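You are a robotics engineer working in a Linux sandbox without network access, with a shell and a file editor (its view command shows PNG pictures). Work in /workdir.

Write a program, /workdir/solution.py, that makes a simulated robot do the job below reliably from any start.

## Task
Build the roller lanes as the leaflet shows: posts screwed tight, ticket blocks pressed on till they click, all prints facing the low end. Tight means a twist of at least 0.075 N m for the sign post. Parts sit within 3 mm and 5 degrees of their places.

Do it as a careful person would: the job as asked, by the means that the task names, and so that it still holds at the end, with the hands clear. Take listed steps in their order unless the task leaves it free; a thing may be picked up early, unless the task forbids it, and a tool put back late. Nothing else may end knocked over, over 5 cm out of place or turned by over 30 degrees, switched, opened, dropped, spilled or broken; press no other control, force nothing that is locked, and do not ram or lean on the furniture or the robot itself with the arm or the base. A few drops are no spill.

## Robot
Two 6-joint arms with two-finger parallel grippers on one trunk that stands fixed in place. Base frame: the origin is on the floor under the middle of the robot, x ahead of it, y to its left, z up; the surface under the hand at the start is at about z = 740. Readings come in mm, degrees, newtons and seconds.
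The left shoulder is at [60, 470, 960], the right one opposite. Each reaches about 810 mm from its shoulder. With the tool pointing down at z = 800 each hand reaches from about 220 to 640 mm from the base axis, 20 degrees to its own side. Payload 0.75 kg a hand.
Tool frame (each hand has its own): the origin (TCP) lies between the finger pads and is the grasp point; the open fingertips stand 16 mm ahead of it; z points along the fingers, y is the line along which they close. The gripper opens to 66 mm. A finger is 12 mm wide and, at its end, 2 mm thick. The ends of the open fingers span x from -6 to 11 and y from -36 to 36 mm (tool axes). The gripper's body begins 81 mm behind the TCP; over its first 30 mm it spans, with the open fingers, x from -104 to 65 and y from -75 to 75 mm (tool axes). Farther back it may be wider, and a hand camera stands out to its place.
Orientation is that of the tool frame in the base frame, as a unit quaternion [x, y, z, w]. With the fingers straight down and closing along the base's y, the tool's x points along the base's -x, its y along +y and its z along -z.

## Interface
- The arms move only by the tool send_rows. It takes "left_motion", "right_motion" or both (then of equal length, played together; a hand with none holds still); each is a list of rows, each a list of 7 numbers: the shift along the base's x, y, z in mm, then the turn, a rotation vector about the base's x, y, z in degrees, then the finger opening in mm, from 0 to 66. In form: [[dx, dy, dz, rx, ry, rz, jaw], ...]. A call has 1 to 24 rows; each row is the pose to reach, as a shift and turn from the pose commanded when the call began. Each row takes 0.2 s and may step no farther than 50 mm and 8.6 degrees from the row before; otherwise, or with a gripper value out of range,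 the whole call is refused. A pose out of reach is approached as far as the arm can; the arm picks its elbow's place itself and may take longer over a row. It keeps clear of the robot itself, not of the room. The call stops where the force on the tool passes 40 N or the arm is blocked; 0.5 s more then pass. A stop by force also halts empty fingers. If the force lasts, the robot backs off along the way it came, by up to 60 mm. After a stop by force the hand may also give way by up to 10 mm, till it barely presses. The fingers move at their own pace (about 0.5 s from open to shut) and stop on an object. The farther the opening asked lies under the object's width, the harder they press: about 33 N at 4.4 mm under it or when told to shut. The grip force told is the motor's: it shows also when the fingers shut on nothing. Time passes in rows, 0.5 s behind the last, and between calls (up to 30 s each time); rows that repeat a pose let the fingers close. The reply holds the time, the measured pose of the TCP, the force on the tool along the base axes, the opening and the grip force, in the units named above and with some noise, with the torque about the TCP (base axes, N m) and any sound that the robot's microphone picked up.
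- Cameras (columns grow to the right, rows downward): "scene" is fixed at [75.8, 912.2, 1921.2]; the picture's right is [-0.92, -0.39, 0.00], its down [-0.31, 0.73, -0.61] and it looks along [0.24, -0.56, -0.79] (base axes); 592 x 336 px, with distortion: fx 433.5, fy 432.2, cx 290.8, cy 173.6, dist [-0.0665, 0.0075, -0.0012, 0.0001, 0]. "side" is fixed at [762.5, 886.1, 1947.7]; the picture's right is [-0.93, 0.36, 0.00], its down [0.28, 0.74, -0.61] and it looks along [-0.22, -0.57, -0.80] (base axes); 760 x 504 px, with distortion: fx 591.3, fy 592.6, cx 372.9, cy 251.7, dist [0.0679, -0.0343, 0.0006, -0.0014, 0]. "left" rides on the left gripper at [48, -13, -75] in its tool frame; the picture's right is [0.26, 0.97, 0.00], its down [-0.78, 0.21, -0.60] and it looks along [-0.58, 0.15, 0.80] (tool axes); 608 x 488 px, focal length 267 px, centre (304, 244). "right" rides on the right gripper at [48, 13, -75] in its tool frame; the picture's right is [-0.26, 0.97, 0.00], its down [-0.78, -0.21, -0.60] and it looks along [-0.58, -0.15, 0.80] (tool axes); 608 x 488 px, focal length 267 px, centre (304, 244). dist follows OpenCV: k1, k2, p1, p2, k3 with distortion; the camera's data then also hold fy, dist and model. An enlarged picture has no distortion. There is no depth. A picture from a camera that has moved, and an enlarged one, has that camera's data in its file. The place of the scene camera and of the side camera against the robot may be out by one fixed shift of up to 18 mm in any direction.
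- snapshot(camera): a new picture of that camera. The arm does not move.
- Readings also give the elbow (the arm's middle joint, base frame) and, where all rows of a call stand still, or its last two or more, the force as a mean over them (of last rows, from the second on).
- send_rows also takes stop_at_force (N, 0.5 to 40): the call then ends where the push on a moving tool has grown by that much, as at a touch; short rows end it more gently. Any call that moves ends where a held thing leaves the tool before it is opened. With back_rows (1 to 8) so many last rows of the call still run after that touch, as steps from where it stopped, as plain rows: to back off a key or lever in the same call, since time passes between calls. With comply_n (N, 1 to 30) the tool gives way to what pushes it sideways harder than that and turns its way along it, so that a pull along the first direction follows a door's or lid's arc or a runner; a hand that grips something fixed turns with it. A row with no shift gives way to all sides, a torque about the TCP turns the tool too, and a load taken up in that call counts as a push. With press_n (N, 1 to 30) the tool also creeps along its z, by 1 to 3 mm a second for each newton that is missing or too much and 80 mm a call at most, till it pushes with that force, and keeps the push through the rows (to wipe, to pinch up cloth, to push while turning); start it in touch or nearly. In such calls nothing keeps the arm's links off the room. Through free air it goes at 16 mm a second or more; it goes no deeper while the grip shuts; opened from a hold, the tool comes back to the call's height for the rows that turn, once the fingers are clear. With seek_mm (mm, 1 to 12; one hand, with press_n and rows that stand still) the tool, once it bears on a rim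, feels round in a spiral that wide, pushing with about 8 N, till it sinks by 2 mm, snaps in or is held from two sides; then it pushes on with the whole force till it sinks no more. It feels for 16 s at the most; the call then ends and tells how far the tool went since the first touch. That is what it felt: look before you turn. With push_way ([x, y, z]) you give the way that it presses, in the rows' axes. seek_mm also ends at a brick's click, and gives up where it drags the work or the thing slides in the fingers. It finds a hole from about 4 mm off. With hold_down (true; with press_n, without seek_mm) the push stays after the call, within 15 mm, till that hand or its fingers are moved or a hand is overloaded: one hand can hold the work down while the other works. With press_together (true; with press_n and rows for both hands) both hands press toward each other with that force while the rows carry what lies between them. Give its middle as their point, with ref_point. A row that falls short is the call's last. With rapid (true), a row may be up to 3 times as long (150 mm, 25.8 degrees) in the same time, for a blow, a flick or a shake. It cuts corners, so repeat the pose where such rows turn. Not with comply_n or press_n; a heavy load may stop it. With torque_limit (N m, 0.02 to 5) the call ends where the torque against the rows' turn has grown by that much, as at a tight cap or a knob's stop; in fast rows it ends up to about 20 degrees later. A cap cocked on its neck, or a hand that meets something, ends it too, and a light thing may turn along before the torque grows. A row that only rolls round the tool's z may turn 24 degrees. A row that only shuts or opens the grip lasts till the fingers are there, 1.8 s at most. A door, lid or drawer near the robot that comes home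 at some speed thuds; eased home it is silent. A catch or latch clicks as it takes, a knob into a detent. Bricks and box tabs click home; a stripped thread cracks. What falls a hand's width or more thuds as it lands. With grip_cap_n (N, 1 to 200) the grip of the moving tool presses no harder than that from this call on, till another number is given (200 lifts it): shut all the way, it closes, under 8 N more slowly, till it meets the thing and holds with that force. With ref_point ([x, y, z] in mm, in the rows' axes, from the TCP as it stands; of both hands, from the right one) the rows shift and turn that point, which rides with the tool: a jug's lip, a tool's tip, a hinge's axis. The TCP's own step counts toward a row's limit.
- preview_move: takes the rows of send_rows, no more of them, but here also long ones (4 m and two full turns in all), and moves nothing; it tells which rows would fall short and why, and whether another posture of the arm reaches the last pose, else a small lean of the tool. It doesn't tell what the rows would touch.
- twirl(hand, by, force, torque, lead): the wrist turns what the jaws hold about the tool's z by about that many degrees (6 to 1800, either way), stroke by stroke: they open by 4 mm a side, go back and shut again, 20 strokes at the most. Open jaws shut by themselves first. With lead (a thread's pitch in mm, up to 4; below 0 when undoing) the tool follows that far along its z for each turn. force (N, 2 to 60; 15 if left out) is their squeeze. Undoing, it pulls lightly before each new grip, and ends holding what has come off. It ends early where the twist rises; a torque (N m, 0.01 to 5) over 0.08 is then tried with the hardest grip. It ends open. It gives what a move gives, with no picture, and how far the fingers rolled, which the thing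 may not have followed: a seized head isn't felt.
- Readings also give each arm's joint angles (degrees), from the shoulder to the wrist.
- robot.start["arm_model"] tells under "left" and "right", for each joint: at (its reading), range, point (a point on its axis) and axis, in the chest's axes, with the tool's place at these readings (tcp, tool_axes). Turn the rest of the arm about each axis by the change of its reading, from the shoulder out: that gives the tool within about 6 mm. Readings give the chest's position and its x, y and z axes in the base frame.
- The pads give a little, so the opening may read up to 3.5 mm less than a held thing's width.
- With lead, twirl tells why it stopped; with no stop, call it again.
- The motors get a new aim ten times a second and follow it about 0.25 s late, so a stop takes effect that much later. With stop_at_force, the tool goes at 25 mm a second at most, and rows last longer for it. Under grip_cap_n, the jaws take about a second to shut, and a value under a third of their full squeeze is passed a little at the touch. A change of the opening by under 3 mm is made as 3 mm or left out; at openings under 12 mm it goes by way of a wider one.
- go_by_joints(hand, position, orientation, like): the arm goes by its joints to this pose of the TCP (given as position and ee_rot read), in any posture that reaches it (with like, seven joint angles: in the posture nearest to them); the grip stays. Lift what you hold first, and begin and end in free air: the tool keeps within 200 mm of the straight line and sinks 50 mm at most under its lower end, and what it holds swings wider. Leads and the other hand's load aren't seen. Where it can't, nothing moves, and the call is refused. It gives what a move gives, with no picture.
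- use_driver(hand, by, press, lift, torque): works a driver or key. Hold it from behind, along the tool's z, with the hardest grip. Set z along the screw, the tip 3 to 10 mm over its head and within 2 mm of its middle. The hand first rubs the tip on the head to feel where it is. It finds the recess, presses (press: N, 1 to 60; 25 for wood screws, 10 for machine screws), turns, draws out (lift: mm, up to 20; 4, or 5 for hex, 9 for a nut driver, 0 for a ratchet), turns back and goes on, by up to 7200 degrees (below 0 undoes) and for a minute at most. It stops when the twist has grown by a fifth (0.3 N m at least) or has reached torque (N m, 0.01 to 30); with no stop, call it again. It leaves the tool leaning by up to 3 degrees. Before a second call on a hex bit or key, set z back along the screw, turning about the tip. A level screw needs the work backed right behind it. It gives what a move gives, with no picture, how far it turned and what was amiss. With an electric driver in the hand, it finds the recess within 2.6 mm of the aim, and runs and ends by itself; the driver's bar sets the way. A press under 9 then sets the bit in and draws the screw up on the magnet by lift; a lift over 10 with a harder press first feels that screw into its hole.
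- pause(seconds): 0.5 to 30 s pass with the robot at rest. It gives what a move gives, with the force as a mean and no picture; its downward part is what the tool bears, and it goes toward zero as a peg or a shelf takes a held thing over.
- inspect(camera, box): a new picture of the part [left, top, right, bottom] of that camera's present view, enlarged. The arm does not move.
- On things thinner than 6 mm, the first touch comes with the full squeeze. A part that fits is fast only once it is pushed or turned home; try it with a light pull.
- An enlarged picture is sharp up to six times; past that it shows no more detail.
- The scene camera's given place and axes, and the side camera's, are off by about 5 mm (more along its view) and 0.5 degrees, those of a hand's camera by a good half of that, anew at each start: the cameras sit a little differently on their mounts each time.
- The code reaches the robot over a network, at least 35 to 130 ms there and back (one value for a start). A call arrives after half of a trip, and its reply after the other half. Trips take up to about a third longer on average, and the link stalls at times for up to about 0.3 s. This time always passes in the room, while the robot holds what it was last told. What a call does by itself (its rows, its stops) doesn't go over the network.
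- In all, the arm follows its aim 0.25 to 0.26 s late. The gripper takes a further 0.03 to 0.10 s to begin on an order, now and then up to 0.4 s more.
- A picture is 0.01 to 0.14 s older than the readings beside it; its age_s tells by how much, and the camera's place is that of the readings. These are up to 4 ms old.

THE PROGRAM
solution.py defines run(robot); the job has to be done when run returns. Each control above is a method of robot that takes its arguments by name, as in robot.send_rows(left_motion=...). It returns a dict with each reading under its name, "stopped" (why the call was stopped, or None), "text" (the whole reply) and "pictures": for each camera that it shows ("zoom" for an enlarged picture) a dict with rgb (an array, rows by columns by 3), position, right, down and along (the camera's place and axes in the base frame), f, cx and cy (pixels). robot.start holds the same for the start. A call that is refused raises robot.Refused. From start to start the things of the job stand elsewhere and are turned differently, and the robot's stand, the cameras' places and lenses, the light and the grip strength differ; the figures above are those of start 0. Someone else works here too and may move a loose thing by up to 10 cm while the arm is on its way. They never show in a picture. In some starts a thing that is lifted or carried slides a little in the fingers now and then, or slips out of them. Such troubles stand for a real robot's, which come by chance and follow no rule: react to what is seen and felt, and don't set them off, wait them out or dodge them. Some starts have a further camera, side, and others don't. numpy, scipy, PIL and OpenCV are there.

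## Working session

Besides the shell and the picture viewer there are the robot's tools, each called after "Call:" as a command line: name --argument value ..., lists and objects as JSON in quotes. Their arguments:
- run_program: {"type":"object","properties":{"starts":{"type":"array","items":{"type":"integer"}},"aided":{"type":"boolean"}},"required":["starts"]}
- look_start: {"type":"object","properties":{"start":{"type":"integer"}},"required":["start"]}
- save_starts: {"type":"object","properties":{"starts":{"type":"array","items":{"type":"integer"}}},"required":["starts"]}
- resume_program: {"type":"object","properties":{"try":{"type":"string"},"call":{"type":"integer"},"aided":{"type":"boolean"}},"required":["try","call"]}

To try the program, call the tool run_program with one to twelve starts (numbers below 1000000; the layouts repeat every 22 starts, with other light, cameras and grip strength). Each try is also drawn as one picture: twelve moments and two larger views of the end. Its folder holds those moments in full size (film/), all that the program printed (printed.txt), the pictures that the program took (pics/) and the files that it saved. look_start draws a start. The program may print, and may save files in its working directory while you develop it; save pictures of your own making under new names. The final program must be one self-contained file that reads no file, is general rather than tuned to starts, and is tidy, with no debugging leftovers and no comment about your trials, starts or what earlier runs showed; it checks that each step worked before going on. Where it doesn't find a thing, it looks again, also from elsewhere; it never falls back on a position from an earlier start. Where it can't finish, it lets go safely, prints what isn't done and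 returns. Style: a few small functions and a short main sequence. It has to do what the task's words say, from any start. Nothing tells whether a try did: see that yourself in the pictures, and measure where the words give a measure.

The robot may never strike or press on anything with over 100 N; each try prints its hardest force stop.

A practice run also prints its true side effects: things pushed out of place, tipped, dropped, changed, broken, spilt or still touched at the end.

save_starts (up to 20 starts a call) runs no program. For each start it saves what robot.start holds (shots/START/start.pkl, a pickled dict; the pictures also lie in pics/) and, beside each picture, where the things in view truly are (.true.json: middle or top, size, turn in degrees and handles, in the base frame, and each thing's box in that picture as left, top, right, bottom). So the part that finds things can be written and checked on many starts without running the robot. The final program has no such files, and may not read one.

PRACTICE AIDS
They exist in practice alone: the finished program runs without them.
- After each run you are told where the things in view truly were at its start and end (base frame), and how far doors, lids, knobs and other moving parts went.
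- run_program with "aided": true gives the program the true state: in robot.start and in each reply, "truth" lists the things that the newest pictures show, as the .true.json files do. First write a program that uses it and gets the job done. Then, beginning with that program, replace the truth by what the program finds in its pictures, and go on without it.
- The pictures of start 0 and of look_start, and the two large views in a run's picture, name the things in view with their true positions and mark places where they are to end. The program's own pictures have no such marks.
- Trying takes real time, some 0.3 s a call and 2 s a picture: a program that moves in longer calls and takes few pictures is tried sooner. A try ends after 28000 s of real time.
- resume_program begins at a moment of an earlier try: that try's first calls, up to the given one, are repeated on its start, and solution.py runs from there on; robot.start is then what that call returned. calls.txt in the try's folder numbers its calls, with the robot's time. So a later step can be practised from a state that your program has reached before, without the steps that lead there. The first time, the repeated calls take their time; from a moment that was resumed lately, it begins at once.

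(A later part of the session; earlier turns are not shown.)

View /workdir/tmp/m.jpg

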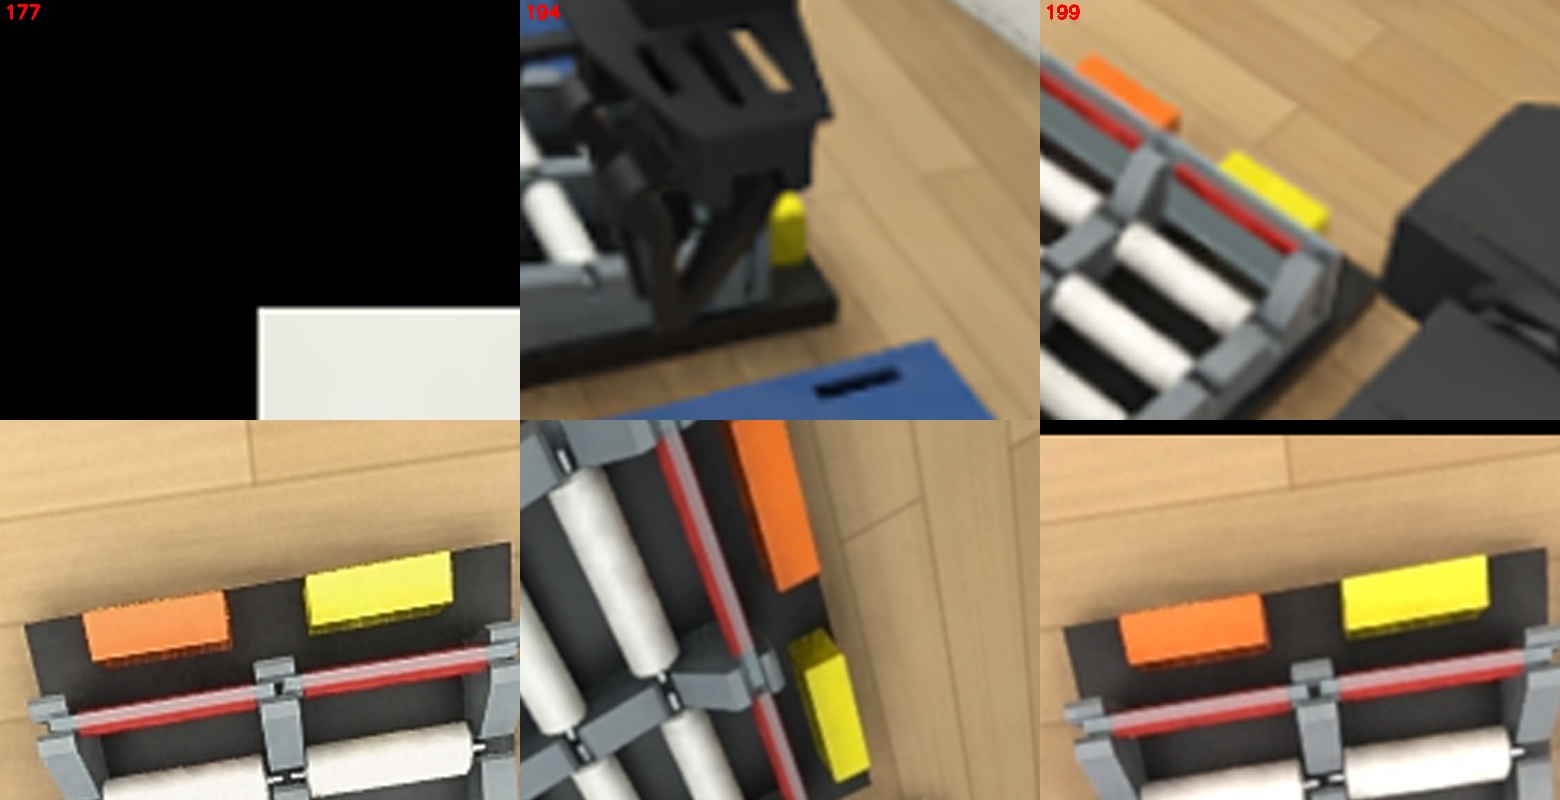

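Call:
run_program --starts '[202,203,204,205,206,207,208,209]'

```text
start 202: the program ran to its end; ended at 2078 s after 1081 calls; force stops 0; side effects: none; picture: runs/059_start202/film.png
truly, at the start (base frame, mm): lane deck middle [403.0, 80.0, 756.0], turned -88.0 degrees; side rail middle [430.0, -131.0, 778.0], turned -82.0 degrees; side rail middle [437.0, -181.0, 778.0], turned -82.0 degrees; side rail middle [443.0, -231.0, 778.0], turned -82.0 degrees; roller middle [273.0, 265.0, 751.0], turned 97.0 degrees; roller middle [386.0, 461.0, 757.0], turned -88.0 degrees; roller middle [298.0, 499.0, 755.0], turned 36.0 degrees; roller middle [614.0, 309.0, 751.0], turned 95.0 degrees; roller middle [337.0, 335.0, 757.0], turned -88.0 degrees; roller middle [389.0, 337.0, 757.0], turned -88.0 degrees; roller middle [505.0, 227.0, 751.0], turned -179.0 degrees; roller middle [434.0, 605.0, 751.0], turned -134.0 degrees; front stop middle [371.0, -326.0, 774.0], turned -82.0 degrees; front stop middle [420.0, -320.0, 774.0], turned -82.0 degrees; header sign middle [695.0, -75.0, 765.0], turned 17.0 degrees; sign post middle [491.0, -285.0, 815.0], turned -82.0 degrees
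truly, at the end (base frame, mm): lane deck middle [403.0, 79.0, 756.0], turned -88.0 degrees; side rail middle [399.0, 175.0, 783.0], turned -89.0 degrees; side rail middle [402.0, 79.0, 783.0], turned -88.0 degrees; side rail middle [405.0, -17.0, 783.0], turned -88.0 degrees; roller middle [439.0, 32.0, 790.0], turned -88.0 degrees; roller middle [488.0, 32.0, 795.0], turned 91.0 degrees; roller middle [340.0, 125.0, 780.0], turned -88.0 degrees; roller middle [389.0, 126.0, 785.0], turned 91.0 degrees; roller middle [437.0, 127.0, 790.0], turned -88.0 degrees; roller middle [485.0, 129.0, 795.0], turned -88.0 degrees; roller middle [344.0, 29.0, 780.0], turned -89.0 degrees; roller middle [391.0, 30.0, 785.0], turned -89.0 degrees; front stop middle [307.0, 125.0, 797.0], turned 92.0 degrees; front stop middle [310.0, 29.0, 797.0], turned -88.0 degrees; header sign middle [526.0, 82.0, 886.0], turned -88.0 degrees; sign post middle [527.0, 131.0, 821.0], turned -87.0 degrees

start 203: the program ran to its end; ended at 3441 s after 1833 calls; force stops 2, the hardest at 40 N; side effects: none; picture: runs/059_start203/film.png
truly, at the start (base frame, mm): lane deck middle [503.0, 1.0, 756.0], turned 89.0 degrees; side rail middle [578.0, -180.0, 778.0], turned -106.0 degrees; side rail middle [564.0, -228.0, 778.0], turned -106.0 degrees; side rail middle [550.0, -276.0, 778.0], turned -106.0 degrees; roller middle [316.0, 353.0, 751.0], turned -113.0 degrees; roller middle [372.0, 495.0, 751.0], turned 23.0 degrees; roller middle [561.0, 459.0, 751.0], turned -51.0 degrees; roller middle [539.0, 335.0, 757.0], turned -90.0 degrees; roller middle [382.0, 211.0, 757.0], turned -90.0 degrees; roller middle [318.0, -95.0, 751.0], turned 111.0 degrees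; roller middle [486.0, 211.0, 757.0], turned -90.0 degrees; roller middle [538.0, 211.0, 757.0], turned -90.0 degrees; front stop middle [444.0, -334.0, 774.0], turned -106.0 degrees; front stop middle [492.0, -348.0, 774.0], turned -106.0 degrees; header sign middle [538.0, -495.0, 765.0], turned -173.0 degrees; sign post middle [571.0, -345.0, 815.0], turned -106.0 degrees
truly, at the end (base frame, mm): lane deck middle [412.0, 13.0, 756.0], turned 90.0 degrees; side rail middle [413.0, 114.0, 789.0], turned 90.0 degrees; side rail middle [411.0, -83.0, 784.0], turned 90.0 degrees; side rail middle [412.0, 11.0, 784.0], turned 90.0 degrees; roller middle [473.0, 58.0, 783.0], turned 85.0 degrees; roller middle [420.0, 58.0, 783.0], turned 97.0 degrees; roller middle [424.0, -36.0, 785.0], turned -90.0 degrees; roller middle [375.0, -36.0, 790.0], turned -90.0 degrees; roller middle [379.0, 59.0, 783.0], turned 84.0 degrees; roller middle [472.0, -36.0, 780.0], turned -90.0 degrees; roller middle [326.0, 59.0, 783.0], turned -87.0 degrees; roller middle [328.0, -36.0, 795.0], turned -90.0 degrees; front stop middle [444.0, -334.0, 774.0], turned -106.0 degrees; front stop middle [506.0, -37.0, 797.0], turned 90.0 degrees; header sign middle [538.0, -495.0, 765.0], turned -173.0 degrees; sign post middle [286.0, -34.0, 821.0], turned -60.0 degrees
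Trouble: the yellow block lay badly
Trouble: the yellow block can't be set down in this grip
Trouble: the rail doesn't sit well
Trouble: the rail doesn't go in
Trouble: the rail doesn't sit well
Trouble: the rail doesn't sit well
Trouble: the rail doesn't sit well
Not done: set rail, set stop, set header

start 204: the program ran to its end; ended at 1251 s after 537 calls; force stops 0; side effects: none; picture: runs/059_start204/film.png
truly, at the start (base frame, mm): lane deck middle [460.0, -11.0, 756.0], turned -85.0 degrees; side rail middle [473.0, -235.0, 778.0], turned -83.0 degrees; side rail middle [479.0, -285.0, 778.0], turned -83.0 degrees; side rail middle [486.0, -335.0, 778.0], turned -83.0 degrees; roller middle [324.0, 462.0, 751.0], turned 58.0 degrees; roller middle [444.0, 352.0, 757.0], turned -90.0 degrees; roller middle [496.0, 352.0, 757.0], turned -90.0 degrees; roller middle [630.0, 189.0, 751.0], turned 101.0 degrees; roller middle [331.0, 202.0, 751.0], turned 34.0 degrees; roller middle [319.0, 315.0, 751.0], turned 132.0 degrees; roller middle [496.0, 228.0, 757.0], turned -90.0 degrees; roller middle [620.0, 288.0, 751.0], turned -143.0 degrees; front stop middle [412.0, -430.0, 774.0], turned -83.0 degrees; front stop middle [462.0, -423.0, 774.0], turned -83.0 degrees; header sign middle [707.0, -177.0, 765.0], turned 123.0 degrees; sign post middle [533.0, -389.0, 815.0], turned -83.0 degrees
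truly, at the end (base frame, mm): lane deck middle [445.0, -15.0, 756.0], turned -84.0 degrees; side rail middle [473.0, -235.0, 778.0], turned -83.0 degrees; side rail middle [479.0, -285.0, 778.0], turned -83.0 degrees; side rail middle [486.0, -335.0, 778.0], turned -83.0 degrees; roller middle [324.0, 462.0, 751.0], turned 58.0 degrees; roller middle [444.0, 352.0, 757.0], turned -90.0 degrees; roller middle [496.0, 352.0, 757.0], turned -90.0 degrees; roller middle [630.0, 189.0, 751.0], turned 101.0 degrees; roller middle [331.0, 202.0, 751.0], turned 34.0 degrees; roller middle [319.0, 315.0, 751.0], turned 132.0 degrees; roller middle [496.0, 228.0, 757.0], turned -90.0 degrees; roller middle [620.0, 288.0, 751.0], turned -143.0 degrees; front stop middle [412.0, -430.0, 774.0], turned -83.0 degrees; front stop middle [462.0, -423.0, 774.0], turned -83.0 degrees; header sign middle [608.0, -580.0, 765.0], turned -147.0 degrees; sign post middle [565.0, 46.0, 824.0], turned -133.0 degrees
Trouble: the right arm was stopped: stopped in row 7 (right hand): the held thing left the tool; the commanded pose is now the measured one
Trouble: no post is to be found
Trouble: no post is to be found
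Trouble: no post is to be found
Trouble: no post is to be found
Not done: set post, set rail, set rail, set rail, set roller, set roller, set roller, set roller, set roller, set roller, set roller, set roller, set yellow block, set orange block, set stop, set stop, set header

start 205: the program ran to its end; ended at 1741 s after 945 calls; force stops 0; side effects: none; picture: runs/059_start205/film.png
truly, at the start (base frame, mm): lane deck middle [421.0, -57.0, 756.0], turned -89.0 degrees; side rail middle [380.0, -264.0, 778.0], turned -97.0 degrees; side rail middle [374.0, -314.0, 778.0], turned -97.0 degrees; side rail middle [368.0, -364.0, 778.0], turned -97.0 degrees; roller middle [482.0, 399.0, 754.0], turned -118.0 degrees; roller middle [555.0, 123.0, 754.0], turned 141.0 degrees; roller middle [299.0, 96.0, 751.0], turned 5.0 degrees; roller middle [459.0, 271.0, 757.0], turned 89.0 degrees; roller middle [354.0, 180.0, 757.0], turned -90.0 degrees; roller middle [574.0, 428.0, 751.0], turned -99.0 degrees; roller middle [280.0, 187.0, 751.0], turned -95.0 degrees; roller middle [655.0, -91.0, 751.0], turned -43.0 degrees; front stop middle [274.0, -438.0, 774.0], turned -97.0 degrees; front stop middle [323.0, -444.0, 774.0], turned -97.0 degrees; header sign middle [602.0, -309.0, 765.0], turned 126.0 degrees; sign post middle [401.0, -428.0, 815.0], turned -97.0 degrees
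truly, at the end (base frame, mm): lane deck middle [421.0, -57.0, 756.0], turned -89.0 degrees; side rail middle [418.0, 39.0, 783.0], turned -89.0 degrees; side rail middle [420.0, -57.0, 783.0], turned -89.0 degrees; side rail middle [422.0, -153.0, 783.0], turned -89.0 degrees; roller middle [458.0, -106.0, 790.0], turned -89.0 degrees; roller middle [408.0, -10.0, 785.0], turned 91.0 degrees; roller middle [456.0, -9.0, 790.0], turned -89.0 degrees; roller middle [359.0, -12.0, 780.0], turned -89.0 degrees; roller middle [362.0, -108.0, 780.0], turned 91.0 degrees; roller middle [503.0, -8.0, 795.0], turned 91.0 degrees; roller middle [409.0, -107.0, 785.0], turned 91.0 degrees; roller middle [506.0, -102.0, 795.0], turned -89.0 degrees; front stop middle [325.0, -10.0, 797.0], turned 91.0 degrees; front stop middle [328.0, -106.0, 797.0], turned -89.0 degrees; header sign middle [545.0, -54.0, 886.0], turned -89.0 degrees; sign post middle [546.0, -6.0, 821.0], turned 17.0 degrees

start 206: the program ran to its end; ended at 1971 s after 1029 calls; force stops 0; side effects: none; picture: runs/059_start206/film.png
truly, at the start (base frame, mm): lane deck middle [490.0, -27.0, 756.0], turned -88.0 degrees; side rail middle [449.0, -223.0, 778.0], turned -84.0 degrees; side rail middle [454.0, -273.0, 778.0], turned -84.0 degrees; side rail middle [459.0, -322.0, 778.0], turned -84.0 degrees; roller middle [314.0, 381.0, 751.0], turned -80.0 degrees; roller middle [481.0, 335.0, 757.0], turned -94.0 degrees; roller middle [533.0, 332.0, 757.0], turned -94.0 degrees; roller middle [585.0, 329.0, 757.0], turned -94.0 degrees; roller middle [519.0, 477.0, 751.0], turned 18.0 degrees; roller middle [420.0, 161.0, 757.0], turned -86.0 degrees; roller middle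 [525.0, 208.0, 757.0], turned -94.0 degrees; roller middle [577.0, 205.0, 757.0], turned -94.0 degrees; front stop middle [382.0, -415.0, 774.0], turned -84.0 degrees; front stop middle [432.0, -410.0, 774.0], turned -84.0 degrees; header sign middle [710.0, -265.0, 765.0], turned -22.0 degrees; sign post middle [504.0, -378.0, 815.0], turned -84.0 degrees
truly, at the end (base frame, mm): lane deck middle [410.0, -64.0, 756.0], turned -87.0 degrees; side rail middle [404.0, 32.0, 783.0], turned -87.0 degrees; side rail middle [410.0, -64.0, 783.0], turned -87.0 degrees; side rail middle [416.0, -160.0, 783.0], turned -87.0 degrees; roller middle [449.0, -111.0, 790.0], turned -87.0 degrees; roller middle [443.0, -14.0, 790.0], turned -87.0 degrees; roller middle [400.0, -113.0, 785.0], turned -87.0 degrees; roller middle [395.0, -18.0, 785.0], turned 93.0 degrees; roller middle [491.0, -12.0, 795.0], turned -87.0 degrees; roller middle [353.0, -116.0, 780.0], turned -87.0 degrees; roller middle [497.0, -107.0, 795.0], turned 93.0 degrees; roller middle [348.0, -21.0, 780.0], turned -87.0 degrees; front stop middle [314.0, -20.0, 797.0], turned -87.0 degrees; front stop middle [319.0, -117.0, 797.0], turned -87.0 degrees; header sign middle [534.0, -56.0, 886.0], turned -87.0 degrees; sign post middle [533.0, -8.0, 821.0], turned -119.0 degrees

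start 207: the program ran to its end; ended at 2090 s after 1085 calls; force stops 0; side effects: none; picture: runs/059_start207/film.png
truly, at the start (base frame, mm): lane deck middle [438.0, 48.0, 756.0], turned -90.0 degrees; side rail middle [445.0, -136.0, 778.0], turned -90.0 degrees; side rail middle [445.0, -186.0, 778.0], turned -90.0 degrees; side rail middle [445.0, -236.0, 778.0], turned -90.0 degrees; roller middle [313.0, 392.0, 751.0], turned -107.0 degrees; roller middle [424.0, 542.0, 754.0], turned 100.0 degrees; roller middle [563.0, 232.0, 751.0], turned 95.0 degrees; roller middle [475.0, 335.0, 757.0], turned 84.0 degrees; roller middle [264.0, 229.0, 751.0], turned -95.0 degrees; roller middle [373.0, 273.0, 757.0], turned 65.0 degrees; roller middle [522.0, 476.0, 757.0], turned 176.0 degrees; roller middle [623.0, 258.0, 751.0], turned -112.0 degrees; front stop middle [361.0, -321.0, 774.0], turned -90.0 degrees; front stop middle [411.0, -321.0, 774.0], turned -90.0 degrees; header sign middle [692.0, -92.0, 765.0], turned 143.0 degrees; sign post middle [486.0, -296.0, 815.0], turned -90.0 degrees
truly, at the end (base frame, mm): lane deck middle [410.0, 55.0, 756.0], turned -89.0 degrees; side rail middle [407.0, 151.0, 783.0], turned -89.0 degrees; side rail middle [410.0, 55.0, 783.0], turned -89.0 degrees; side rail middle [412.0, -41.0, 783.0], turned -89.0 degrees; roller middle [352.0, 4.0, 780.0], turned -89.0 degrees; roller middle [448.0, 6.0, 790.0], turned -89.0 degrees; roller middle [493.0, 105.0, 795.0], turned -89.0 degrees; roller middle [495.0, 7.0, 795.0], turned 91.0 degrees; roller middle [397.0, 102.0, 785.0], turned -88.0 degrees; roller middle [400.0, 5.0, 785.0], turned -89.0 degrees; roller middle [445.0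, 102.0, 790.0], turned -88.0 degrees; roller middle [349.0, 101.0, 780.0], turned -88.0 degrees; front stop middle [315.0, 102.0, 797.0], turned 92.0 degrees; front stop middle [317.0, 4.0, 797.0], turned -89.0 degrees; header sign middle [533.0, 57.0, 886.0], turned -89.0 degrees; sign post middle [535.0, 106.0, 821.0], turned 1.0 degrees
Trouble: the fingers missed the yellow block

start 208: the program ran to its end; ended at 1981 s after 1061 calls; force stops 0; side effects: none; picture: runs/059_start208/film.png
truly, at the start (base frame, mm): lane deck middle [531.0, 40.0, 756.0], turned -86.0 degrees; side rail middle [440.0, -174.0, 778.0], turned -85.0 degrees; side rail middle [444.0, -224.0, 778.0], turned -85.0 degrees; side rail middle [448.0, -274.0, 778.0], turned -85.0 degrees; roller middle [324.0, 463.0, 751.0], turned 62.0 degrees; roller middle [411.0, 196.0, 751.0], turned -1.0 degrees; roller middle [496.0, 402.0, 757.0], turned -90.0 degrees; roller middle [400.0, 481.0, 755.0], turned -103.0 degrees; roller middle [581.0, 532.0, 751.0], turned -20.0 degrees; roller middle [323.0, 19.0, 751.0], turned -80.0 degrees; roller middle [624.0, 370.0, 751.0], turned 175.0 degrees; roller middle [548.0, 278.0, 757.0], turned -90.0 degrees; front stop middle [370.0, -366.0, 774.0], turned -85.0 degrees; front stop middle [420.0, -362.0, 774.0], turned -85.0 degrees; header sign middle [655.0, -403.0, 765.0], turned 90.0 degrees; sign post middle [493.0, -331.0, 815.0], turned -85.0 degrees
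truly, at the end (base frame, mm): lane deck middle [439.0, 78.0, 756.0], turned -89.0 degrees; side rail middle [436.0, 174.0, 783.0], turned -89.0 degrees; side rail middle [439.0, 78.0, 783.0], turned -89.0 degrees; side rail middle [441.0, -18.0, 783.0], turned -89.0 degrees; roller middle [426.0, 125.0, 785.0], turned 91.0 degrees; roller middle [380.0, 28.0, 780.0], turned 91.0 degrees; roller middle [524.0, 30.0, 795.0], turned 91.0 degrees; roller middle [428.0, 28.0, 785.0], turned -89.0 degrees; roller middle [473.0, 126.0, 790.0], turned 92.0 degrees; roller middle [378.0, 124.0, 780.0], turned -88.0 degrees; roller middle [476.0, 29.0, 790.0], turned 91.0 degrees; roller middle [521.0, 128.0, 795.0], turned -89.0 degrees; front stop middle [343.0, 124.0, 797.0], turned 92.0 degrees; front stop middle [346.0, 27.0, 797.0], turned 91.0 degrees; header sign middle [563.0, 81.0, 886.0], turned -89.0 degrees; sign post middle [564.0, 129.0, 821.0], turned -74.0 degrees

start 209: the program ran to its end; ended at 2806 s after 1456 calls; force stops 0; side effects: none; picture: runs/059_start209/film.png
truly, at the start (base frame, mm): lane deck middle [520.0, 101.0, 756.0], turned -1.0 degrees; side rail middle [522.0, -103.0, 778.0], turned -103.0 degrees; side rail middle [511.0, -152.0, 778.0], turned -103.0 degrees; side rail middle [499.0, -200.0, 778.0], turned -103.0 degrees; roller middle [339.0, 515.0, 754.0], turned 170.0 degrees; roller middle [320.0, 372.0, 751.0], turned 95.0 degrees; roller middle [482.0, 552.0, 751.0], turned -19.0 degrees; roller middle [548.0, 452.0, 757.0], turned -90.0 degrees; roller middle [360.0, 144.0, 751.0], turned 84.0 degrees; roller middle [444.0, 328.0, 757.0], turned -90.0 degrees; roller middle [637.0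, 549.0, 751.0], turned 154.0 degrees; roller middle [667.0, 279.0, 751.0], turned -94.0 degrees; front stop middle [397.0, -264.0, 774.0], turned -103.0 degrees; front stop middle [446.0, -275.0, 774.0], turned -103.0 degrees; header sign middle [326.0, -271.0, 765.0], turned -93.0 degrees; sign post middle [524.0, -268.0, 815.0], turned -103.0 degrees
truly, at the end (base frame, mm): lane deck middle [457.0, 101.0, 756.0], turned -2.0 degrees; side rail middle [361.0, 105.0, 783.0], turned -2.0 degrees; side rail middle [457.0, 102.0, 783.0], turned -2.0 degrees; side rail middle [553.0, 98.0, 783.0], turned -2.0 degrees; roller middle [411.0, 138.0, 790.0], turned -2.0 degrees; roller middle [507.0, 183.0, 795.0], turned -2.0 degrees; roller middle [410.0, 90.0, 785.0], turned 178.0 degrees; roller middle [507.0, 135.0, 790.0], turned -2.0 degrees; roller middle [504.0, 39.0, 780.0], turned 178.0 degrees; roller middle [412.0, 187.0, 795.0], turned -2.0 degrees; roller middle [504.0, 87.0, 785.0], turned 178.0 degrees; roller middle [408.0, 43.0, 780.0], turned -2.0 degrees; front stop middle [406.0, 10.0, 797.0], turned -2.0 degrees; front stop middle [502.0, 6.0, 797.0], turned -2.0 degrees; header sign middle [461.0, 225.0, 886.0], turned -2.0 degrees; sign post middle [413.0, 229.0, 821.0], turned 40.0 degrees
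Trouble: the post doesn't go in
Trouble: the right arm was stopped: stopped in row 4 (right hand): the held thing left the tool; the commanded pose is now the measured one
Trouble: the left arm was stopped: stopped in row 5 (left hand): the held thing left the tool; the commanded pose is now the measured one
Trouble: the left arm was stopped: stopped in row 10 (left hand): the held thing left the tool; the commanded pose is now the measured one
```

```bash
cd /workdir; ls runs/059_start204 runs/059_start204/film; cat runs/059_start204/printed.txt; tail -40 runs/059_start204/calls.txt | cut -c1-200; ls runs/059_start204/pics | tail -30
```

```text
runs/059_start204:
calls.txt
film
film.png
pics
printed.txt
solution.py

runs/059_start204/film:
00_0s.png
01_37s.png
02_74s.png
03_115s.png
04_194s.png
05_270s.png
06_339s.png
07_472s.png
08_686s.png
09_864s.png
10_1083s.png
11_1251s.png
Trouble: the right arm was stopped: stopped in row 7 (right hand): the held thing left the tool; the commanded pose is now the measured one
Trouble: no post is to be found
Trouble: no post is to be found
Trouble: no post is to be found
Trouble: no post is to be found
Not done: set post, set rail, set rail, set rail, set roller, set roller, set roller, set roller, set roller, set roller, set roller, set roller, set yellow block, set orange block, set stop, set stop, set header
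498 1117.2 s snapshot
499 1120.6 s send_rows
500 1120.7 s snapshot
501 1122.5 s send_rows
502 1122.6 s snapshot
503 1125.1 s send_rows
504 1125.2 s snapshot
505 1127.2 s send_rows
506 1127.3 s snapshot
507 1162.3 s send_rows
508 1163.5 s send_rows
509 1168.7 s send_rows
510 1170.3 s send_rows
511 1170.4 s snapshot
512 1174.2 s send_rows
513 1174.3 s snapshot
514 1177.5 s send_rows
515 1177.5 s snapshot
516 1181.4 s send_rows
517 1181.5 s snapshot
518 1186.3 s send_rows
519 1186.4 s snapshot
520 1191.5 s send_rows
521 1193.3 s send_rows
522 1198.3 s send_rows
523 1199.3 s send_rows
524 1199.4 s snapshot
525 1202.2 s send_rows
526 1202.3 s snapshot
527 1205.3 s send_rows
528 1205.4 s snapshot
529 1207.6 s send_rows
530 1207.7 s snapshot
531 1209.9 s send_rows
532 1210.0 s snapshot
533 1241.0 s send_rows
534 1242.2 s send_rows
535 1244.0 s send_rows
536 1246.0 s send_rows
537 1250.6 s send_rows
551_right.json
551_right.png
553_right.json
553_right.png
555_right.json
555_right.png
557_right.json
557_right.png
559_right.json
559_right.png
565_left.json
565_left.png
567_left.json
567_left.png
569_left.json
569_left.png
571_left.json
571_left.png
573_left.json
573_left.png
578_right.json
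578_right.png
580_right.json
580_right.png
582_right.json
582_right.png
584_right.json
584_right.png
586_right.json
586_right.png
```

```bash
cd /workdir; cat src/j_bench.py; cat src/m_main.py; wc -l src/*.py solution.py
```

```text
# ---------------------------------------------------------------- knowing the table

SEATS = {"holder": {"rail": [flat(x, 0, 0) for x in (0, 50, 100)], "post": [flat(x, 40, 0) for x in (160, 215)],
                    "stop": [flat(185, y, -12) for y in (-35, -85)]},
         "deck": {"post": [flat(x, STUD_LINE, 0) for x in LANES], "rail": [flat(x, 0, 0) for x in RAIL_LINES],
                  "roller": [flat(x, *axle) for axle in AXLES for x in LANES],
                  "yellow block": [flat(LANES[0], PIN_LINE, 0)], "orange block": [flat(LANES[1], PIN_LINE, 0)],
                  "stop": [flat(x, STOP_LINE, 6) for x in LANES], "header": [flat(0, STUD_LINE, 100)]}}
COUNTS = {"yellow block": 1, "orange block": 1, "header": 1, "roller": 8, "rail": 3, "post": 2, "stop": 2}
SURVEY = [(270, 430, 0), (420, 430, 0), (500, 420, 22), (480, 150, 22), (410, 160, 0), (270, 150, 0)]
HEADINGS = (0, 0, 20, -20, 10)
IN_REACH = length((abs(GRID) - SHOULDER)[..., :2]) < 840


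class Bench:
    """The two arms and all that is known of the table."""

    def __init__(self, robot):
        self.robot, self.arms = robot, [Arm(robot, "left"), Arm(robot, "right")]
        self.things, self.traces = [], {name: [] for name in COUNTS}
        self.ground, self.table, self.troubles = TABLE, None, 0

    def other(self, arm):
        return self.arms[arm is self.arms[0]]

    def nearer(self, thing):
        return min(self.arms, key=lambda arm: length(arm.shoulder - thing.middle))

    def all(self, name):
        return [thing for thing in self.things if thing.kind.name == name]

    def one(self, name):
        for thing in self.all(name):
            return thing
        raise Trouble("the %s is not to be seen" % name)

    def seats(self, fixture):
        """A fixture's seats in the leaflet's order, the far ones of a step first: kind, seat and what is in it."""
        for name, seats in SEATS[fixture.kind.name].items():
            parts = [thing for thing in self.all(name) if thing.fixture is fixture]
            for seat in sorted(seats, key=lambda seat: -(fixture.place @ seat)[0, 3]):
                there = (part for part in parts if abs(part.local - seat)[:3, 3].max() < 1)
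                yield KINDS[name], seat, next(there, None)

    def by_deck(self, thing):
        return DECK.distance(carry(inverse(self.one("deck").place), [thing.middle]))[0] < 40

    def forget(self, thing):
        self.things.remove(thing)
        self.traces[thing.kind.name].append(thing.middle)

    def recall(self, thing):
        self.things.append(thing)
        self.traces[thing.kind.name].pop()

    def held(self, arm):
        return next((thing for thing in self.things if thing.fixture is arm), None)

    def lying(self, *without):
        return [thing for thing in self.things if thing not in without and thing.fixture not in (*self.arms, *without)]

    def loose(self):
        return [thing for thing in self.things if thing.kind.entry and not thing.fixture]

    def missing(self):
        return [KINDS[name] for name, count in COUNTS.items() for _ in range(count - len(self.all(name)))]

    def floors(self):
        return heights([thing for thing in self.things if not thing.kind.entry])

    def open_table(self, edge, berth):
        """The cells in reach that keep so far from the table's edge, and from what is not part of the job."""
        return IN_REACH * (grown(1 - self.table, edge) == 0) * (grown(self.ground, berth) == TABLE)

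    def relief(self, *without):
        return Relief(self.lying(*without), self.ground)

    def hiders(self, near, *without):
        return [(thing.shape, thing.place) for thing in self.lying(*without) if length(thing.middle - near) < 200]

    def whole(self, fixture, *without):
        """A fixture's shape with all that sits in it."""
        return sum((thing.shape.at(thing.local) for thing in self.things
                    if thing.fixture is fixture and thing not in without), fixture.shape)

    def bulk(self, arm):
        """Points on a hand and on what it holds, in the tool frame."""
        loads = [carry(thing.local, thing.shape.cloud[::2]) for thing in self.things if thing.fixture is arm]
        return np.vstack([fingers(round(arm.width)).cloud[::3], PALM_POINTS, *loads])

    def go(self, arm, goal):
        other = self.other(arm)
        aloft = [(thing.shape, thing.place) for thing in self.things if thing.fixture is other]
        aloft.append((hand(round(other.width)), other.tool))
        travel(arm, goal, Relief(self.lying(), self.ground, aloft), self.bulk(arm))

    def park(self, arm):
        if length(arm.miss(arm.home)) > 30:
            self.go(arm, arm.home)


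def snap(arm, part=None):
    reply = arm.robot.inspect(camera=arm.side, box=list(part)) if part else arm.robot.snapshot(camera=arm.side)
    return View(arm, reply["pictures"]["zoom" if part else arm.side])


def level(where, z):
    return flat(*where[:2, 3], z, yaw_of(where))


def viewpoint(arm, target, heading, lean, toward, distance):
    """A tool pose whose camera sees a target over the finger tips."""
    tool = pointing((0, 0, 0), heading, lean, toward)
    return shifted(tool, target - tool[:3, :3] @ (arm.lens[:3, 3] + distance * unit([-0.32, 0.08 * arm.sign, 1])))


def tour(bench, poses):
    """Pictures from some poses for each arm, while the other one keeps away."""
    views = []
    for arm in bench.arms:
        bench.park(bench.other(arm))
        for tool in poses(arm):
            bench.go(arm, tool)
            views.append(snap(arm).behind(bench.held(arm)))
    return views


def overview(bench):
    """Pictures of the whole table, from other headings when a trouble persists."""
    heading = HEADINGS[bench.troubles]
    return tour(bench, lambda arm: [raised(arm, pointing((x, arm.sign * y, 1090), heading, lean), 0)
                                    for x, y, lean in SURVEY])


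def table_in(views):
    """The cells that show wood, and those of the whole table top."""
    wood = mosaic(views, ["wood"], TABLE) > 0.5
    return wood, filled(np.argwhere(patches(wood, 14, 16000))[:, ::-1])


def round_about(arm, deck):
    """Ten unlike poses from which an arm's camera sees the deck."""
    draws = np.random.default_rng(2).uniform((-50, -50, -200, 0, -110, 230), (50, 50, 70, 35, 20, 400), (1500, 6))
    tools = (viewpoint(arm, deck[:3, 3] + (x, y, 0), arm.sign * heading, lean, arm.sign * toward, distance)
             for x, y, heading, lean, toward, distance in draws)
    tools = (tool for tool in tools if tool[2, 3] > 930 and tool[0, 3] < 600 and arm.spare(tool) > 8)
    return sorted(itertools.islice(tools, 10), key=lambda tool: arm.joints(tool)[5])


def look_round(bench, point):
    spot = flat(*point[:2], DECK_TOP)
    return tour(bench, lambda arm: [raised(arm, tool, 70) for tool in round_about(arm, spot)[::2]])


def aligned(bench, views):
    """The same views without the arm's error, which the deck tells where enough of it shows."""
    shape, place = bench.whole(bench.one("deck")), bench.one("deck").place
    for view in (view for view in views if len(view.samples(shape, place)[0]) > 150):
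        fit = best_fit([view], shape, place, [flat_lattice(9, 9, 2, 3)], (2, 2, 2, 0.6, 0.6, 0.8))
        say("    align", "%.2f" % fit.share, fit.count, step_of(inverse(place) @ fit.place))
        if fit.share > 0.5:
            view.read = view.arm.joints(place @ inverse(fit.place) @ view.tool) - view.arm.offsets
    return views


def learn_arms(bench, views):
    """Calibrates both arms on the deck, which some first views show."""
    outline = carry(KINDS["deck"].rests[0], DECK.cloud)
    deck = level(best_cover(mosaic(views, KINDS["deck"].colours, DECK_TOP) * table_in(views)[1], outline)[1], DECK_TOP)
    views, free = tour(bench, lambda arm: round_about(arm, deck)), (20, 20, 20, 5, 5, 5)
    for steps in (flat_lattice(48, 29, 8, 5), flat_lattice(12, 9, 2, 3)):
        fits = [best_fit([view], DECK, deck, [steps], free, reaches=(16, 10, 6, 4, 3, 2, 2)) for view in views]
        turned = [Fit([view], DECK, fit.place @ flat(0, 0, 0, 180), free, (4, 3, 2)) for view, fit in zip(views, fits)]
        say("  flip", sum(fit.count for fit in fits), sum(fit.count for fit in turned), np.array([fit.share for fit in fits]))
        if sum(fit.count for fit in turned) > sum(fit.count for fit in fits):
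            fits, deck = turned, deck @ flat(0, 0, 0, 180)
        sights = [sight_of(view, fit) for view, fit in zip(views, fits) if fit.share > 0.6]
        if min(sum(view.arm is arm for view, _, _ in sights) for arm in bench.arms) < 3:
            raise Trouble("the deck is not to be seen")
        deck = calibrate(bench.arms, sights, deck)


def find_furniture(bench, views):
    """Finds the table top, the fixtures, the mat and, as rising ground, whatever else stands there."""
    wood, bench.table = table_in(views)
    find_fixture(bench, views, KINDS["deck"], bench.table)
    hiders, mat = [(thing.shape, thing.place) for thing in bench.lying()], KINDS["mat"]
    free = bench.table * (heights(bench.lying()) == TABLE)
    bench.things += [Thing(mat, place) for _, place in locate(views, mat, TRAY, 1, free, heights([]), hiders)[:1]]
    free = bench.table * (heights(bench.all("deck") + bench.all("mat")) == TABLE)
    find_fixture(bench, views, KINDS["holder"], free)
    strange = patches(bench.table * ~wood * (grown(bench.floors(), 10) == TABLE), 60, 20000)
    bench.ground = TABLE + 2 * CELL * cv2.distanceTransform(strange, cv2.DIST_L2, 3)


def take_stock(bench, views):
    """Finds all that lies in plain view, and gives the finds and the earlier places that are in doubt."""
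    earlier, doubtful = bench.loose(), []
    bench.things = [thing for thing in bench.things if thing.fixture or thing.kind.name in SEATS]
    find_furniture(bench, views)
    for kind in dict.fromkeys(bench.missing()):
        taken = heights([thing for thing in bench.lying() if thing.kind.name != "mat"]) > TABLE
        grey = "grey" in kind.colours
        free = ~taken * (bench.open_table(16, 70) if grey else bench.open_table(0, 6))
        hiders, count = [(thing.shape, thing.place) for thing in bench.lying()], bench.missing().count(kind)
        for score, place in locate(views, kind, kind.from_afar, count, free, bench.floors(), hiders):
            thing = Thing(kind, place)
            new = bench.traces[kind.name] and all(old.stray or length(old.middle - thing.middle) > 9 for old in earlier)
            unsure = grey or (new or bench.troubles > 1) and (score < SURE or bench.by_deck(thing))
            (doubtful if unsure else bench.things).append(thing)
    return doubtful + [old for old in earlier
                       if all(length(old.middle - thing.middle) > 25 for thing in bench.all(old.kind.name))]


def find_fixture(bench, views, kind, free):
    if not bench.all(kind.name):
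        bench.things.append(Thing(kind, np.eye(4)))
        if kind.name == "holder":
            bench.things += [Thing(part, seat, bench.things[-1]) for part, seat, _ in bench.seats(bench.things[-1])]
    fixture = bench.one(kind.name)
    places = locate(views, kind, bench.whole(fixture), 1, free, heights([]), ())
    if not places:
        raise Trouble("the %s is not to be seen" % kind.name)
    fixture.local = level(places[0][1], DECK_TOP if kind.name == "deck" else HOLDER_TOP)


def find_stray(bench, views, kind, doubtful, spot, radius):
    """Looks round a spot for a missing part: among doubtful finds, in the empty seats and on top of things."""
    views = views + aligned(bench, look_round(bench, spot))
    things, free = bench.lying(), bench.open_table(0, 30) * (length((GRID - spot)[..., :2]) < radius)
    hiders = [(thing.shape, thing.place) for thing in things]
    homes = [Thing(kind, seat, fixture) for fixture in map(bench.one, SEATS)
             for part, seat, there in bench.seats(fixture) if part is kind and not there]
    homes += [thing for thing in doubtful if thing.kind is kind and thing not in things]
    found = [make_out(views, kind, [thing.place], hiders) for thing in homes]
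    for _ in range(2 * free.any()):
        if guesses := hunt(views, kind, things, free):
            found.append(make_out(views, kind, guesses, hiders))
            things.append(Thing(kind, found[-1][1]))
    found = [(score, place) for score, place in found
             if all(length(carry(place - known.place, kind.pivot)) > 10 for known in bench.all(kind.name))]
    score, place = max(found, key=lambda find: find[0], default=(0, np.eye(4)))
    say("  stray", kind.name, "%.2f" % score, carry(place, kind.middle), np.array([score for score, _ in found]))
    show(sorted(views, key=lambda view: len(view.samples(kind.shape, place, hiders)[0]))[-2:], [(kind.shape, place)], hiders)
    if score > LIKELY - 0.04 * max(bench.troubles - 1, 0):
        seated = (home for home in homes if kind.sits(place, home.place) and not home.stray)
        return next(seated, Thing(kind, place, stray=True))


def find_missing(bench, views, doubtful):
    """Looks for missing parts where such were last seen, later everywhere, and once more where they seem to be."""
    for kind in bench.missing():
        areas = [(spot, 220) for spot in bench.traces[kind.name][:-3:-1]]
        for spot, radius in areas + [(bench.one("deck").middle, np.inf)] * (bench.troubles > 1 or not areas):
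            thing = find_stray(bench, aligned(bench, views), kind, doubtful, spot, radius)
            if thing and thing.stray and length((thing.middle - spot)[:2]) > 70:
                thing = find_stray(bench, views, kind, doubtful + [thing], thing.middle, 130)
            if thing:
                bench.things.append(thing)
                break


def wider_view(bench, view, shape, place):
    """A picture from a pose near by that shows more of a shape; the hand comes back after it."""
    arm, here, trial = view.arm, view.tool, copy(view)

    def worth(tool):
        trial.read = arm.joints(tool) - arm.offsets
        shown = min(len(trial.samples(shape, place)[0]), 450)
        return shown - length((tool - here)[:3, 3]) / 2 - 4 * length(turn_of(tool @ inverse(here)))

    tools = [shifted(here, step[:3] + 80 * UP) @ pose(by=step[3] * Y)
             for step in lattice((80, 80, 25, 20), (3, 3, 2, 3))]
    relief, bulk = bench.relief(), bench.bulk(arm)
    tools = [tool for tool in tools if arm.spare(tool) > 3 and relief.room(carry(tool, bulk)) > 25]
    bench.go(arm, max(tools, key=worth, default=here))
    view = snap(arm).behind(bench.held(arm))
    bench.go(arm, here)
    return view


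def sight_fixture(bench, view, fixture):
    """A fixture's pose as a hand's camera shows it, which cancels the arm's own error there."""
    shape, views = bench.whole(fixture), [view.behind(bench.held(view.arm))]
    if len(views[0].samples(shape, fixture.place)[0]) < 260:
        views.insert(0, wider_view(bench, views[0], shape, fixture.place))
    lattices = flat_lattice(9, 9, 2, 3), flat_lattice(21, 17, 7, 9)
    fit = best_fit(views, shape, fixture.place, lattices, (2, 2, 2, 0.6, 0.6, 0.8))
    say("  fixture", fixture.kind.name, len(views), "%.2f" % fit.share, fit.count, step_of(inverse(fixture.place) @ fit.place))
    show(views, [(shape, fit.place)])
    if fit.share < 0.4:
        raise Trouble("the %s is not where it was" % fixture.kind.name)
    if len(views) > 1:
        fit = Fit(views[1:], shape, fit.place, (1, 1, 1, 0.05, 0.05, 0.05))
    fixture.local = level(fit.place, fixture.local[2, 3])
    return fit.place


def sight_part(views, thing, hiders, spread=(4, 4, 2.5, 1.5, 1.5, 4)):
    """The pose of a loose part, or of one in the other hand."""
    guess = flat(*thing.middle, yaw_of(thing.place))
    shape = thing.shape.at(inverse(guess) @ thing.place)
    fit = best_fit(views, shape, guess, [flat_lattice(10, 11, 8, 5)], spread, hiders, (8, 5, 3, 2, 2))
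    if fit.share < 0.5 and thing.fixture:
        swung = fit_held(views, thing.shape.at(thing.local), thing.fixture.tool, hiders).place
        fit = Fit(views, shape, swung @ inverse(thing.fixture.tool) @ guess, spread, (12, 8, 5, 3, 2, 2), hiders)
    say("  part", thing.kind.name, "%.2f" % fit.share, fit.count, step_of(inverse(guess) @ fit.place))
    show(views, [(shape, fit.place)], hiders)
    if fit.share < 0.5:
        raise Trouble("the %s is not where it was" % thing.kind.name)
    return fit.place @ inverse(guess) @ thing.place


def side_view(bench, thing):
    """A picture of a held part from the other hand, and the pose of the hand that showed it; both hands come back."""
    arm, other, here = thing.fixture, bench.other(thing.fixture), thing.fixture.tool
    bench.park(other)
    other.grip(66)
    bench.go(arm, pointing((420, 30 * arm.sign, 1000), 0))
    bench.go(other, viewpoint(other, thing.middle, 80 * arm.sign, 50, 80 * arm.sign, 260))
    view, there = snap(other), arm.tool
    bench.park(other)
    bench.go(arm, here)
    return view, there


def fit_held(views, shape, tool, hiders=()):
    """The fingers centre a part, but it can slide along the pads and swing; the less so, the likelier."""
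    spread = 3, 0.6, 3, 0.8, 4, 0.8
    starts = scan(views[-1], shape, tool, lattice((1.5, 2, 3, 2, 0, 0), (3, 11, 5, 7, 1, 1)), hiders, 3)
    fits = [Fit(views, shape, start, spread, (5, 3, 2, 2), hiders) for start in starts]
    fits.append(best_fit(views, shape, tool, [lattice((10, 0, 8, 0, 14, 0), (17, 1, 9, 1, 23, 1))], spread, hiders))
    fit = max(fits, key=lambda fit: fit.count * fit.share / max(length((fit.place - tool)[:3, 3]) + 22, 25))
    return challenge(views, shape, fit, lattice((18, 0, 16, 0, 42, 0), (25, 1, 23, 1, 43, 1)), spread, hiders)


def sight_held(bench, views, thing):
    """Finds where a part really sits in the fingers; in doubt the other hand has a look as well."""
    if views[0].width < 1.2:
        raise Trouble("the %s has slipped out" % thing.kind.name)
    thing.local = stepped(np.eye(4), step_of(thing.local @ thing.grip) * [1, 0, 1, 0, 1, 0]) @ inverse(thing.grip)
    shape, tool = thing.shape.at(thing.local), views[0].tool
    fit = side = fit_held(views, shape, tool)
    say("  held", thing.kind.name, "%.2f" % fit.share, fit.count, step_of(inverse(tool) @ fit.place))
    show(views, [(shape, fit.place)])
    if fit.share < DOUBTFUL:
        view, there = side_view(bench, thing)
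        side = fit_held([view], shape, there, [(hand(round(views[0].width)), there)])
        say("  side", thing.kind.name, "%.2f" % side.share, side.count, step_of(inverse(there) @ side.place))
        show([view], [(shape, side.place)], [(hand(round(views[0].width)), there)])
        if side.share > 0.6:
            steps = lattice((4, 0, 4, 0, 0, 0), (9, 1, 9, 1, 1, 1))
            fit = best_fit(views, shape, tool @ inverse(there) @ side.place, [steps], (2, 0.6, 2, 0.8, 1, 0.8))
            say("  both", thing.kind.name, "%.2f" % fit.share, fit.count, step_of(inverse(tool) @ fit.place))
    if max(fit.share, side.share - 0.2) < 0.4:
        raise Trouble("the %s can't be made out in the hand" % thing.kind.name)
    thing.local = inverse(tool) @ fit.place @ thing.local


def examine(bench, thing):
    """Reads from close by which way round a printed part lies."""
    kind, relief, looks = thing.kind, bench.relief(), []
    pairs, scores = list(zip(kind.marks[::2], kind.marks[1::2])), 0
    for arm, heading, lean, toward in itertools.product(bench.arms, range(0, 360, 30), (0, 20, 40), range(0, 360, 45)):
        tool = viewpoint(arm, thing.middle, heading, lean, toward, 230)
        square = min(max(facing(tool @ arm.lens, thing.place, mark) for mark in pair) for pair in pairs)
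        if square > 0.35 and arm.spare(tool) > 6 and relief.admits(tool, 66, 25):
            looks.append((min(square, 0.65) - strain(arm, tool) / 20, arm, tool))
    for _, arm, tool in sorted(looks, key=lambda look: -look[0])[:40:min(len(looks) // 4 + 1, 10)]:
        bench.park(bench.other(arm))
        arm.grip(66)
        bench.go(arm, tool)
        pixel = carry(inverse(arm.lens) @ inverse(arm.tool), thing.middle)[:2] * 267 / 220 + (304, 244)
        half = 30 + 1.2 * length(kind.shape.cloud - kind.middle).max()
        view = snap(arm, np.clip([pixel - half, pixel + half], 0, (608, 488)).astype(int).ravel().tolist())
        place = sight_part([view], thing, bench.hiders(thing.middle, thing))
        pivot = np.mean([mark[0] for mark in kind.marks[:2]], 0)
        twins = [place @ about(pivot, by) for by in (0 * Z, 180 * Z, 180 * X, 180 * Y)[:2 * len(pairs)]]
        scores += np.array([marks_agree(view, kind, twin) for twin in twins])
        say("  marks", np.array(scores))
        if max(scores) > max(len(pairs) - 0.5, sorted(scores)[-2] + 1):
            thing.local, thing.examined = twins[np.argmax(scores)], True
            return
    raise Trouble("the print of the %s can't be made out" % kind.name)


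# ---------------------------------------------------------------- the job

ATTEMPTS = 16


def stand_back(bench):
    """Frees both hands from whatever they were doing; only a part from the holder that is needed next stays held."""
    for arm in sorted(bench.arms, key=lambda arm: bool(bench.held(arm))):
        with suppress(Trouble):
            arm.mishaps.append(arm.tool)
            arm.relax()
            if bench.held(arm) and arm.width < 1.2:
                bench.forget(bench.held(arm))
            if bench.held(arm):
                arm.line(raised(arm, arm.tool, 40), pace=6)
            elif length(arm.miss(arm.home)) > 30:
                arm.grip(min(arm.width + 12, 66) if arm.jaw == 0 else arm.jaw)
                withdraw(arm)
    for arm in bench.arms:
        thing = bench.held(arm)
        needed = thing and thing.kind.name in SEATS["holder"] and thing.kind is undone(bench)[0][0]
        if thing and not (needed and bench.troubles < 2):
            get_rid_of(bench, thing)
        bench.park(arm)
        arm.grip(0 if bench.held(arm) else 66)


def look_over(bench):
    """Finds out anew where everything is; the first time the arms are calibrated as well."""
    if bench.things:
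        stand_back(bench)
    else:
        for arm in bench.arms:
            snap(arm)
            arm.swing(arm.home)
    views = overview(bench)
    for arm in bench.arms:
        balance(arm, views)
    if not bench.things:
        learn_arms(bench, views)
    find_missing(bench, views, take_stock(bench, views))
    checkpoint(bench, "stock")


def undone(bench):
    """The steps of the leaflet that are still open: the kind of part, its seat and the part if it is in there."""
    return [(kind, seat, part) for kind, seat, part in bench.seats(bench.one("deck"))
            if not part or (kind.name in FASTENINGS and not part.fast)]


def check_unit(bench):
    """Looks at the unit from all sides; a loose part that isn't true in its seat counts as lost."""
    deck = bench.one("deck")
    views = aligned(bench, look_round(bench, deck.middle))
    parts = [part for _, _, part in bench.seats(deck) if part and not part.fast]
    for part in parts:
        hiders = [(bench.whole(deck, part), deck.place)]
        fit = Fit(views, part.shape, part.place, (3, 3, 3, 4, 4, 4), (8, 5, 3, 2, 2), hiders)
        say("  check", part.kind.name, "%.2f" % fit.share, fit.count, step_of(inverse(part.place) @ fit.place))
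        if fit.share < 0.55 or not part.kind.sits(fit.place, part.place):
            bench.forget(part)
    show(views[::4], [(bench.whole(deck), deck.place)])
    if names := [part.kind.name for part in parts if part not in bench.things]:
        raise Trouble("the %s doesn't sit well" % names[0])


def build(bench):
    if undone(bench) and not any(map(bench.held, bench.arms)):
        make_room(bench, undone(bench)[0][0])
        checkpoint(bench, "deck")
    while steps := undone(bench):
        kind, seat, part = steps[0]
        if part:
            FASTENINGS[kind.name](bench, part)
        else:
            install(bench, kind, seat)
        if part and not part.fast:
            raise Trouble("the %s isn't fast" % kind.name)
        if kind.shape in (STOP, HEADER):
            check_unit(bench)
        bench.troubles = 0
        checkpoint(bench, kind.name)
    for arm in bench.arms:
        bench.park(arm)


def give_up(bench):
    """Lays down what is held, takes the hands away and tells what is left to do."""
    with suppress(Exception):
        stand_back(bench)
    steps = undone(bench) if bench.all("deck") else []
    words = [("fasten " if part else "set ") + kind.name for kind, _, part in steps]
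    print("Not done:", ", ".join(words) or ("taking the hands away" if bench.all("deck") else "the whole job"))


def run(robot):
    bench = Bench(robot)
    for _ in range(ATTEMPTS):
        try:
            look_over(bench)
            return build(bench)
        except Exception as trouble:
            print("Trouble:", trouble)
            bench.troubles += 1
        if bench.troubles == len(HEADINGS):
            break
    give_up(bench)
   102 src/a_geom.py
    97 src/b_shapes.py
    45 src/c_parts.py
   212 src/d_arm.py
   205 src/e_sight.py
    30 src/f_calib.py
   189 src/g_world.py
   215 src/h_find.py
   214 src/i_plan.py
   386 src/j_bench.py
   329 src/k_skills.py
   223 src/l_fasten.py
   109 src/m_main.py
  2304 solution.py
  4660 total
```

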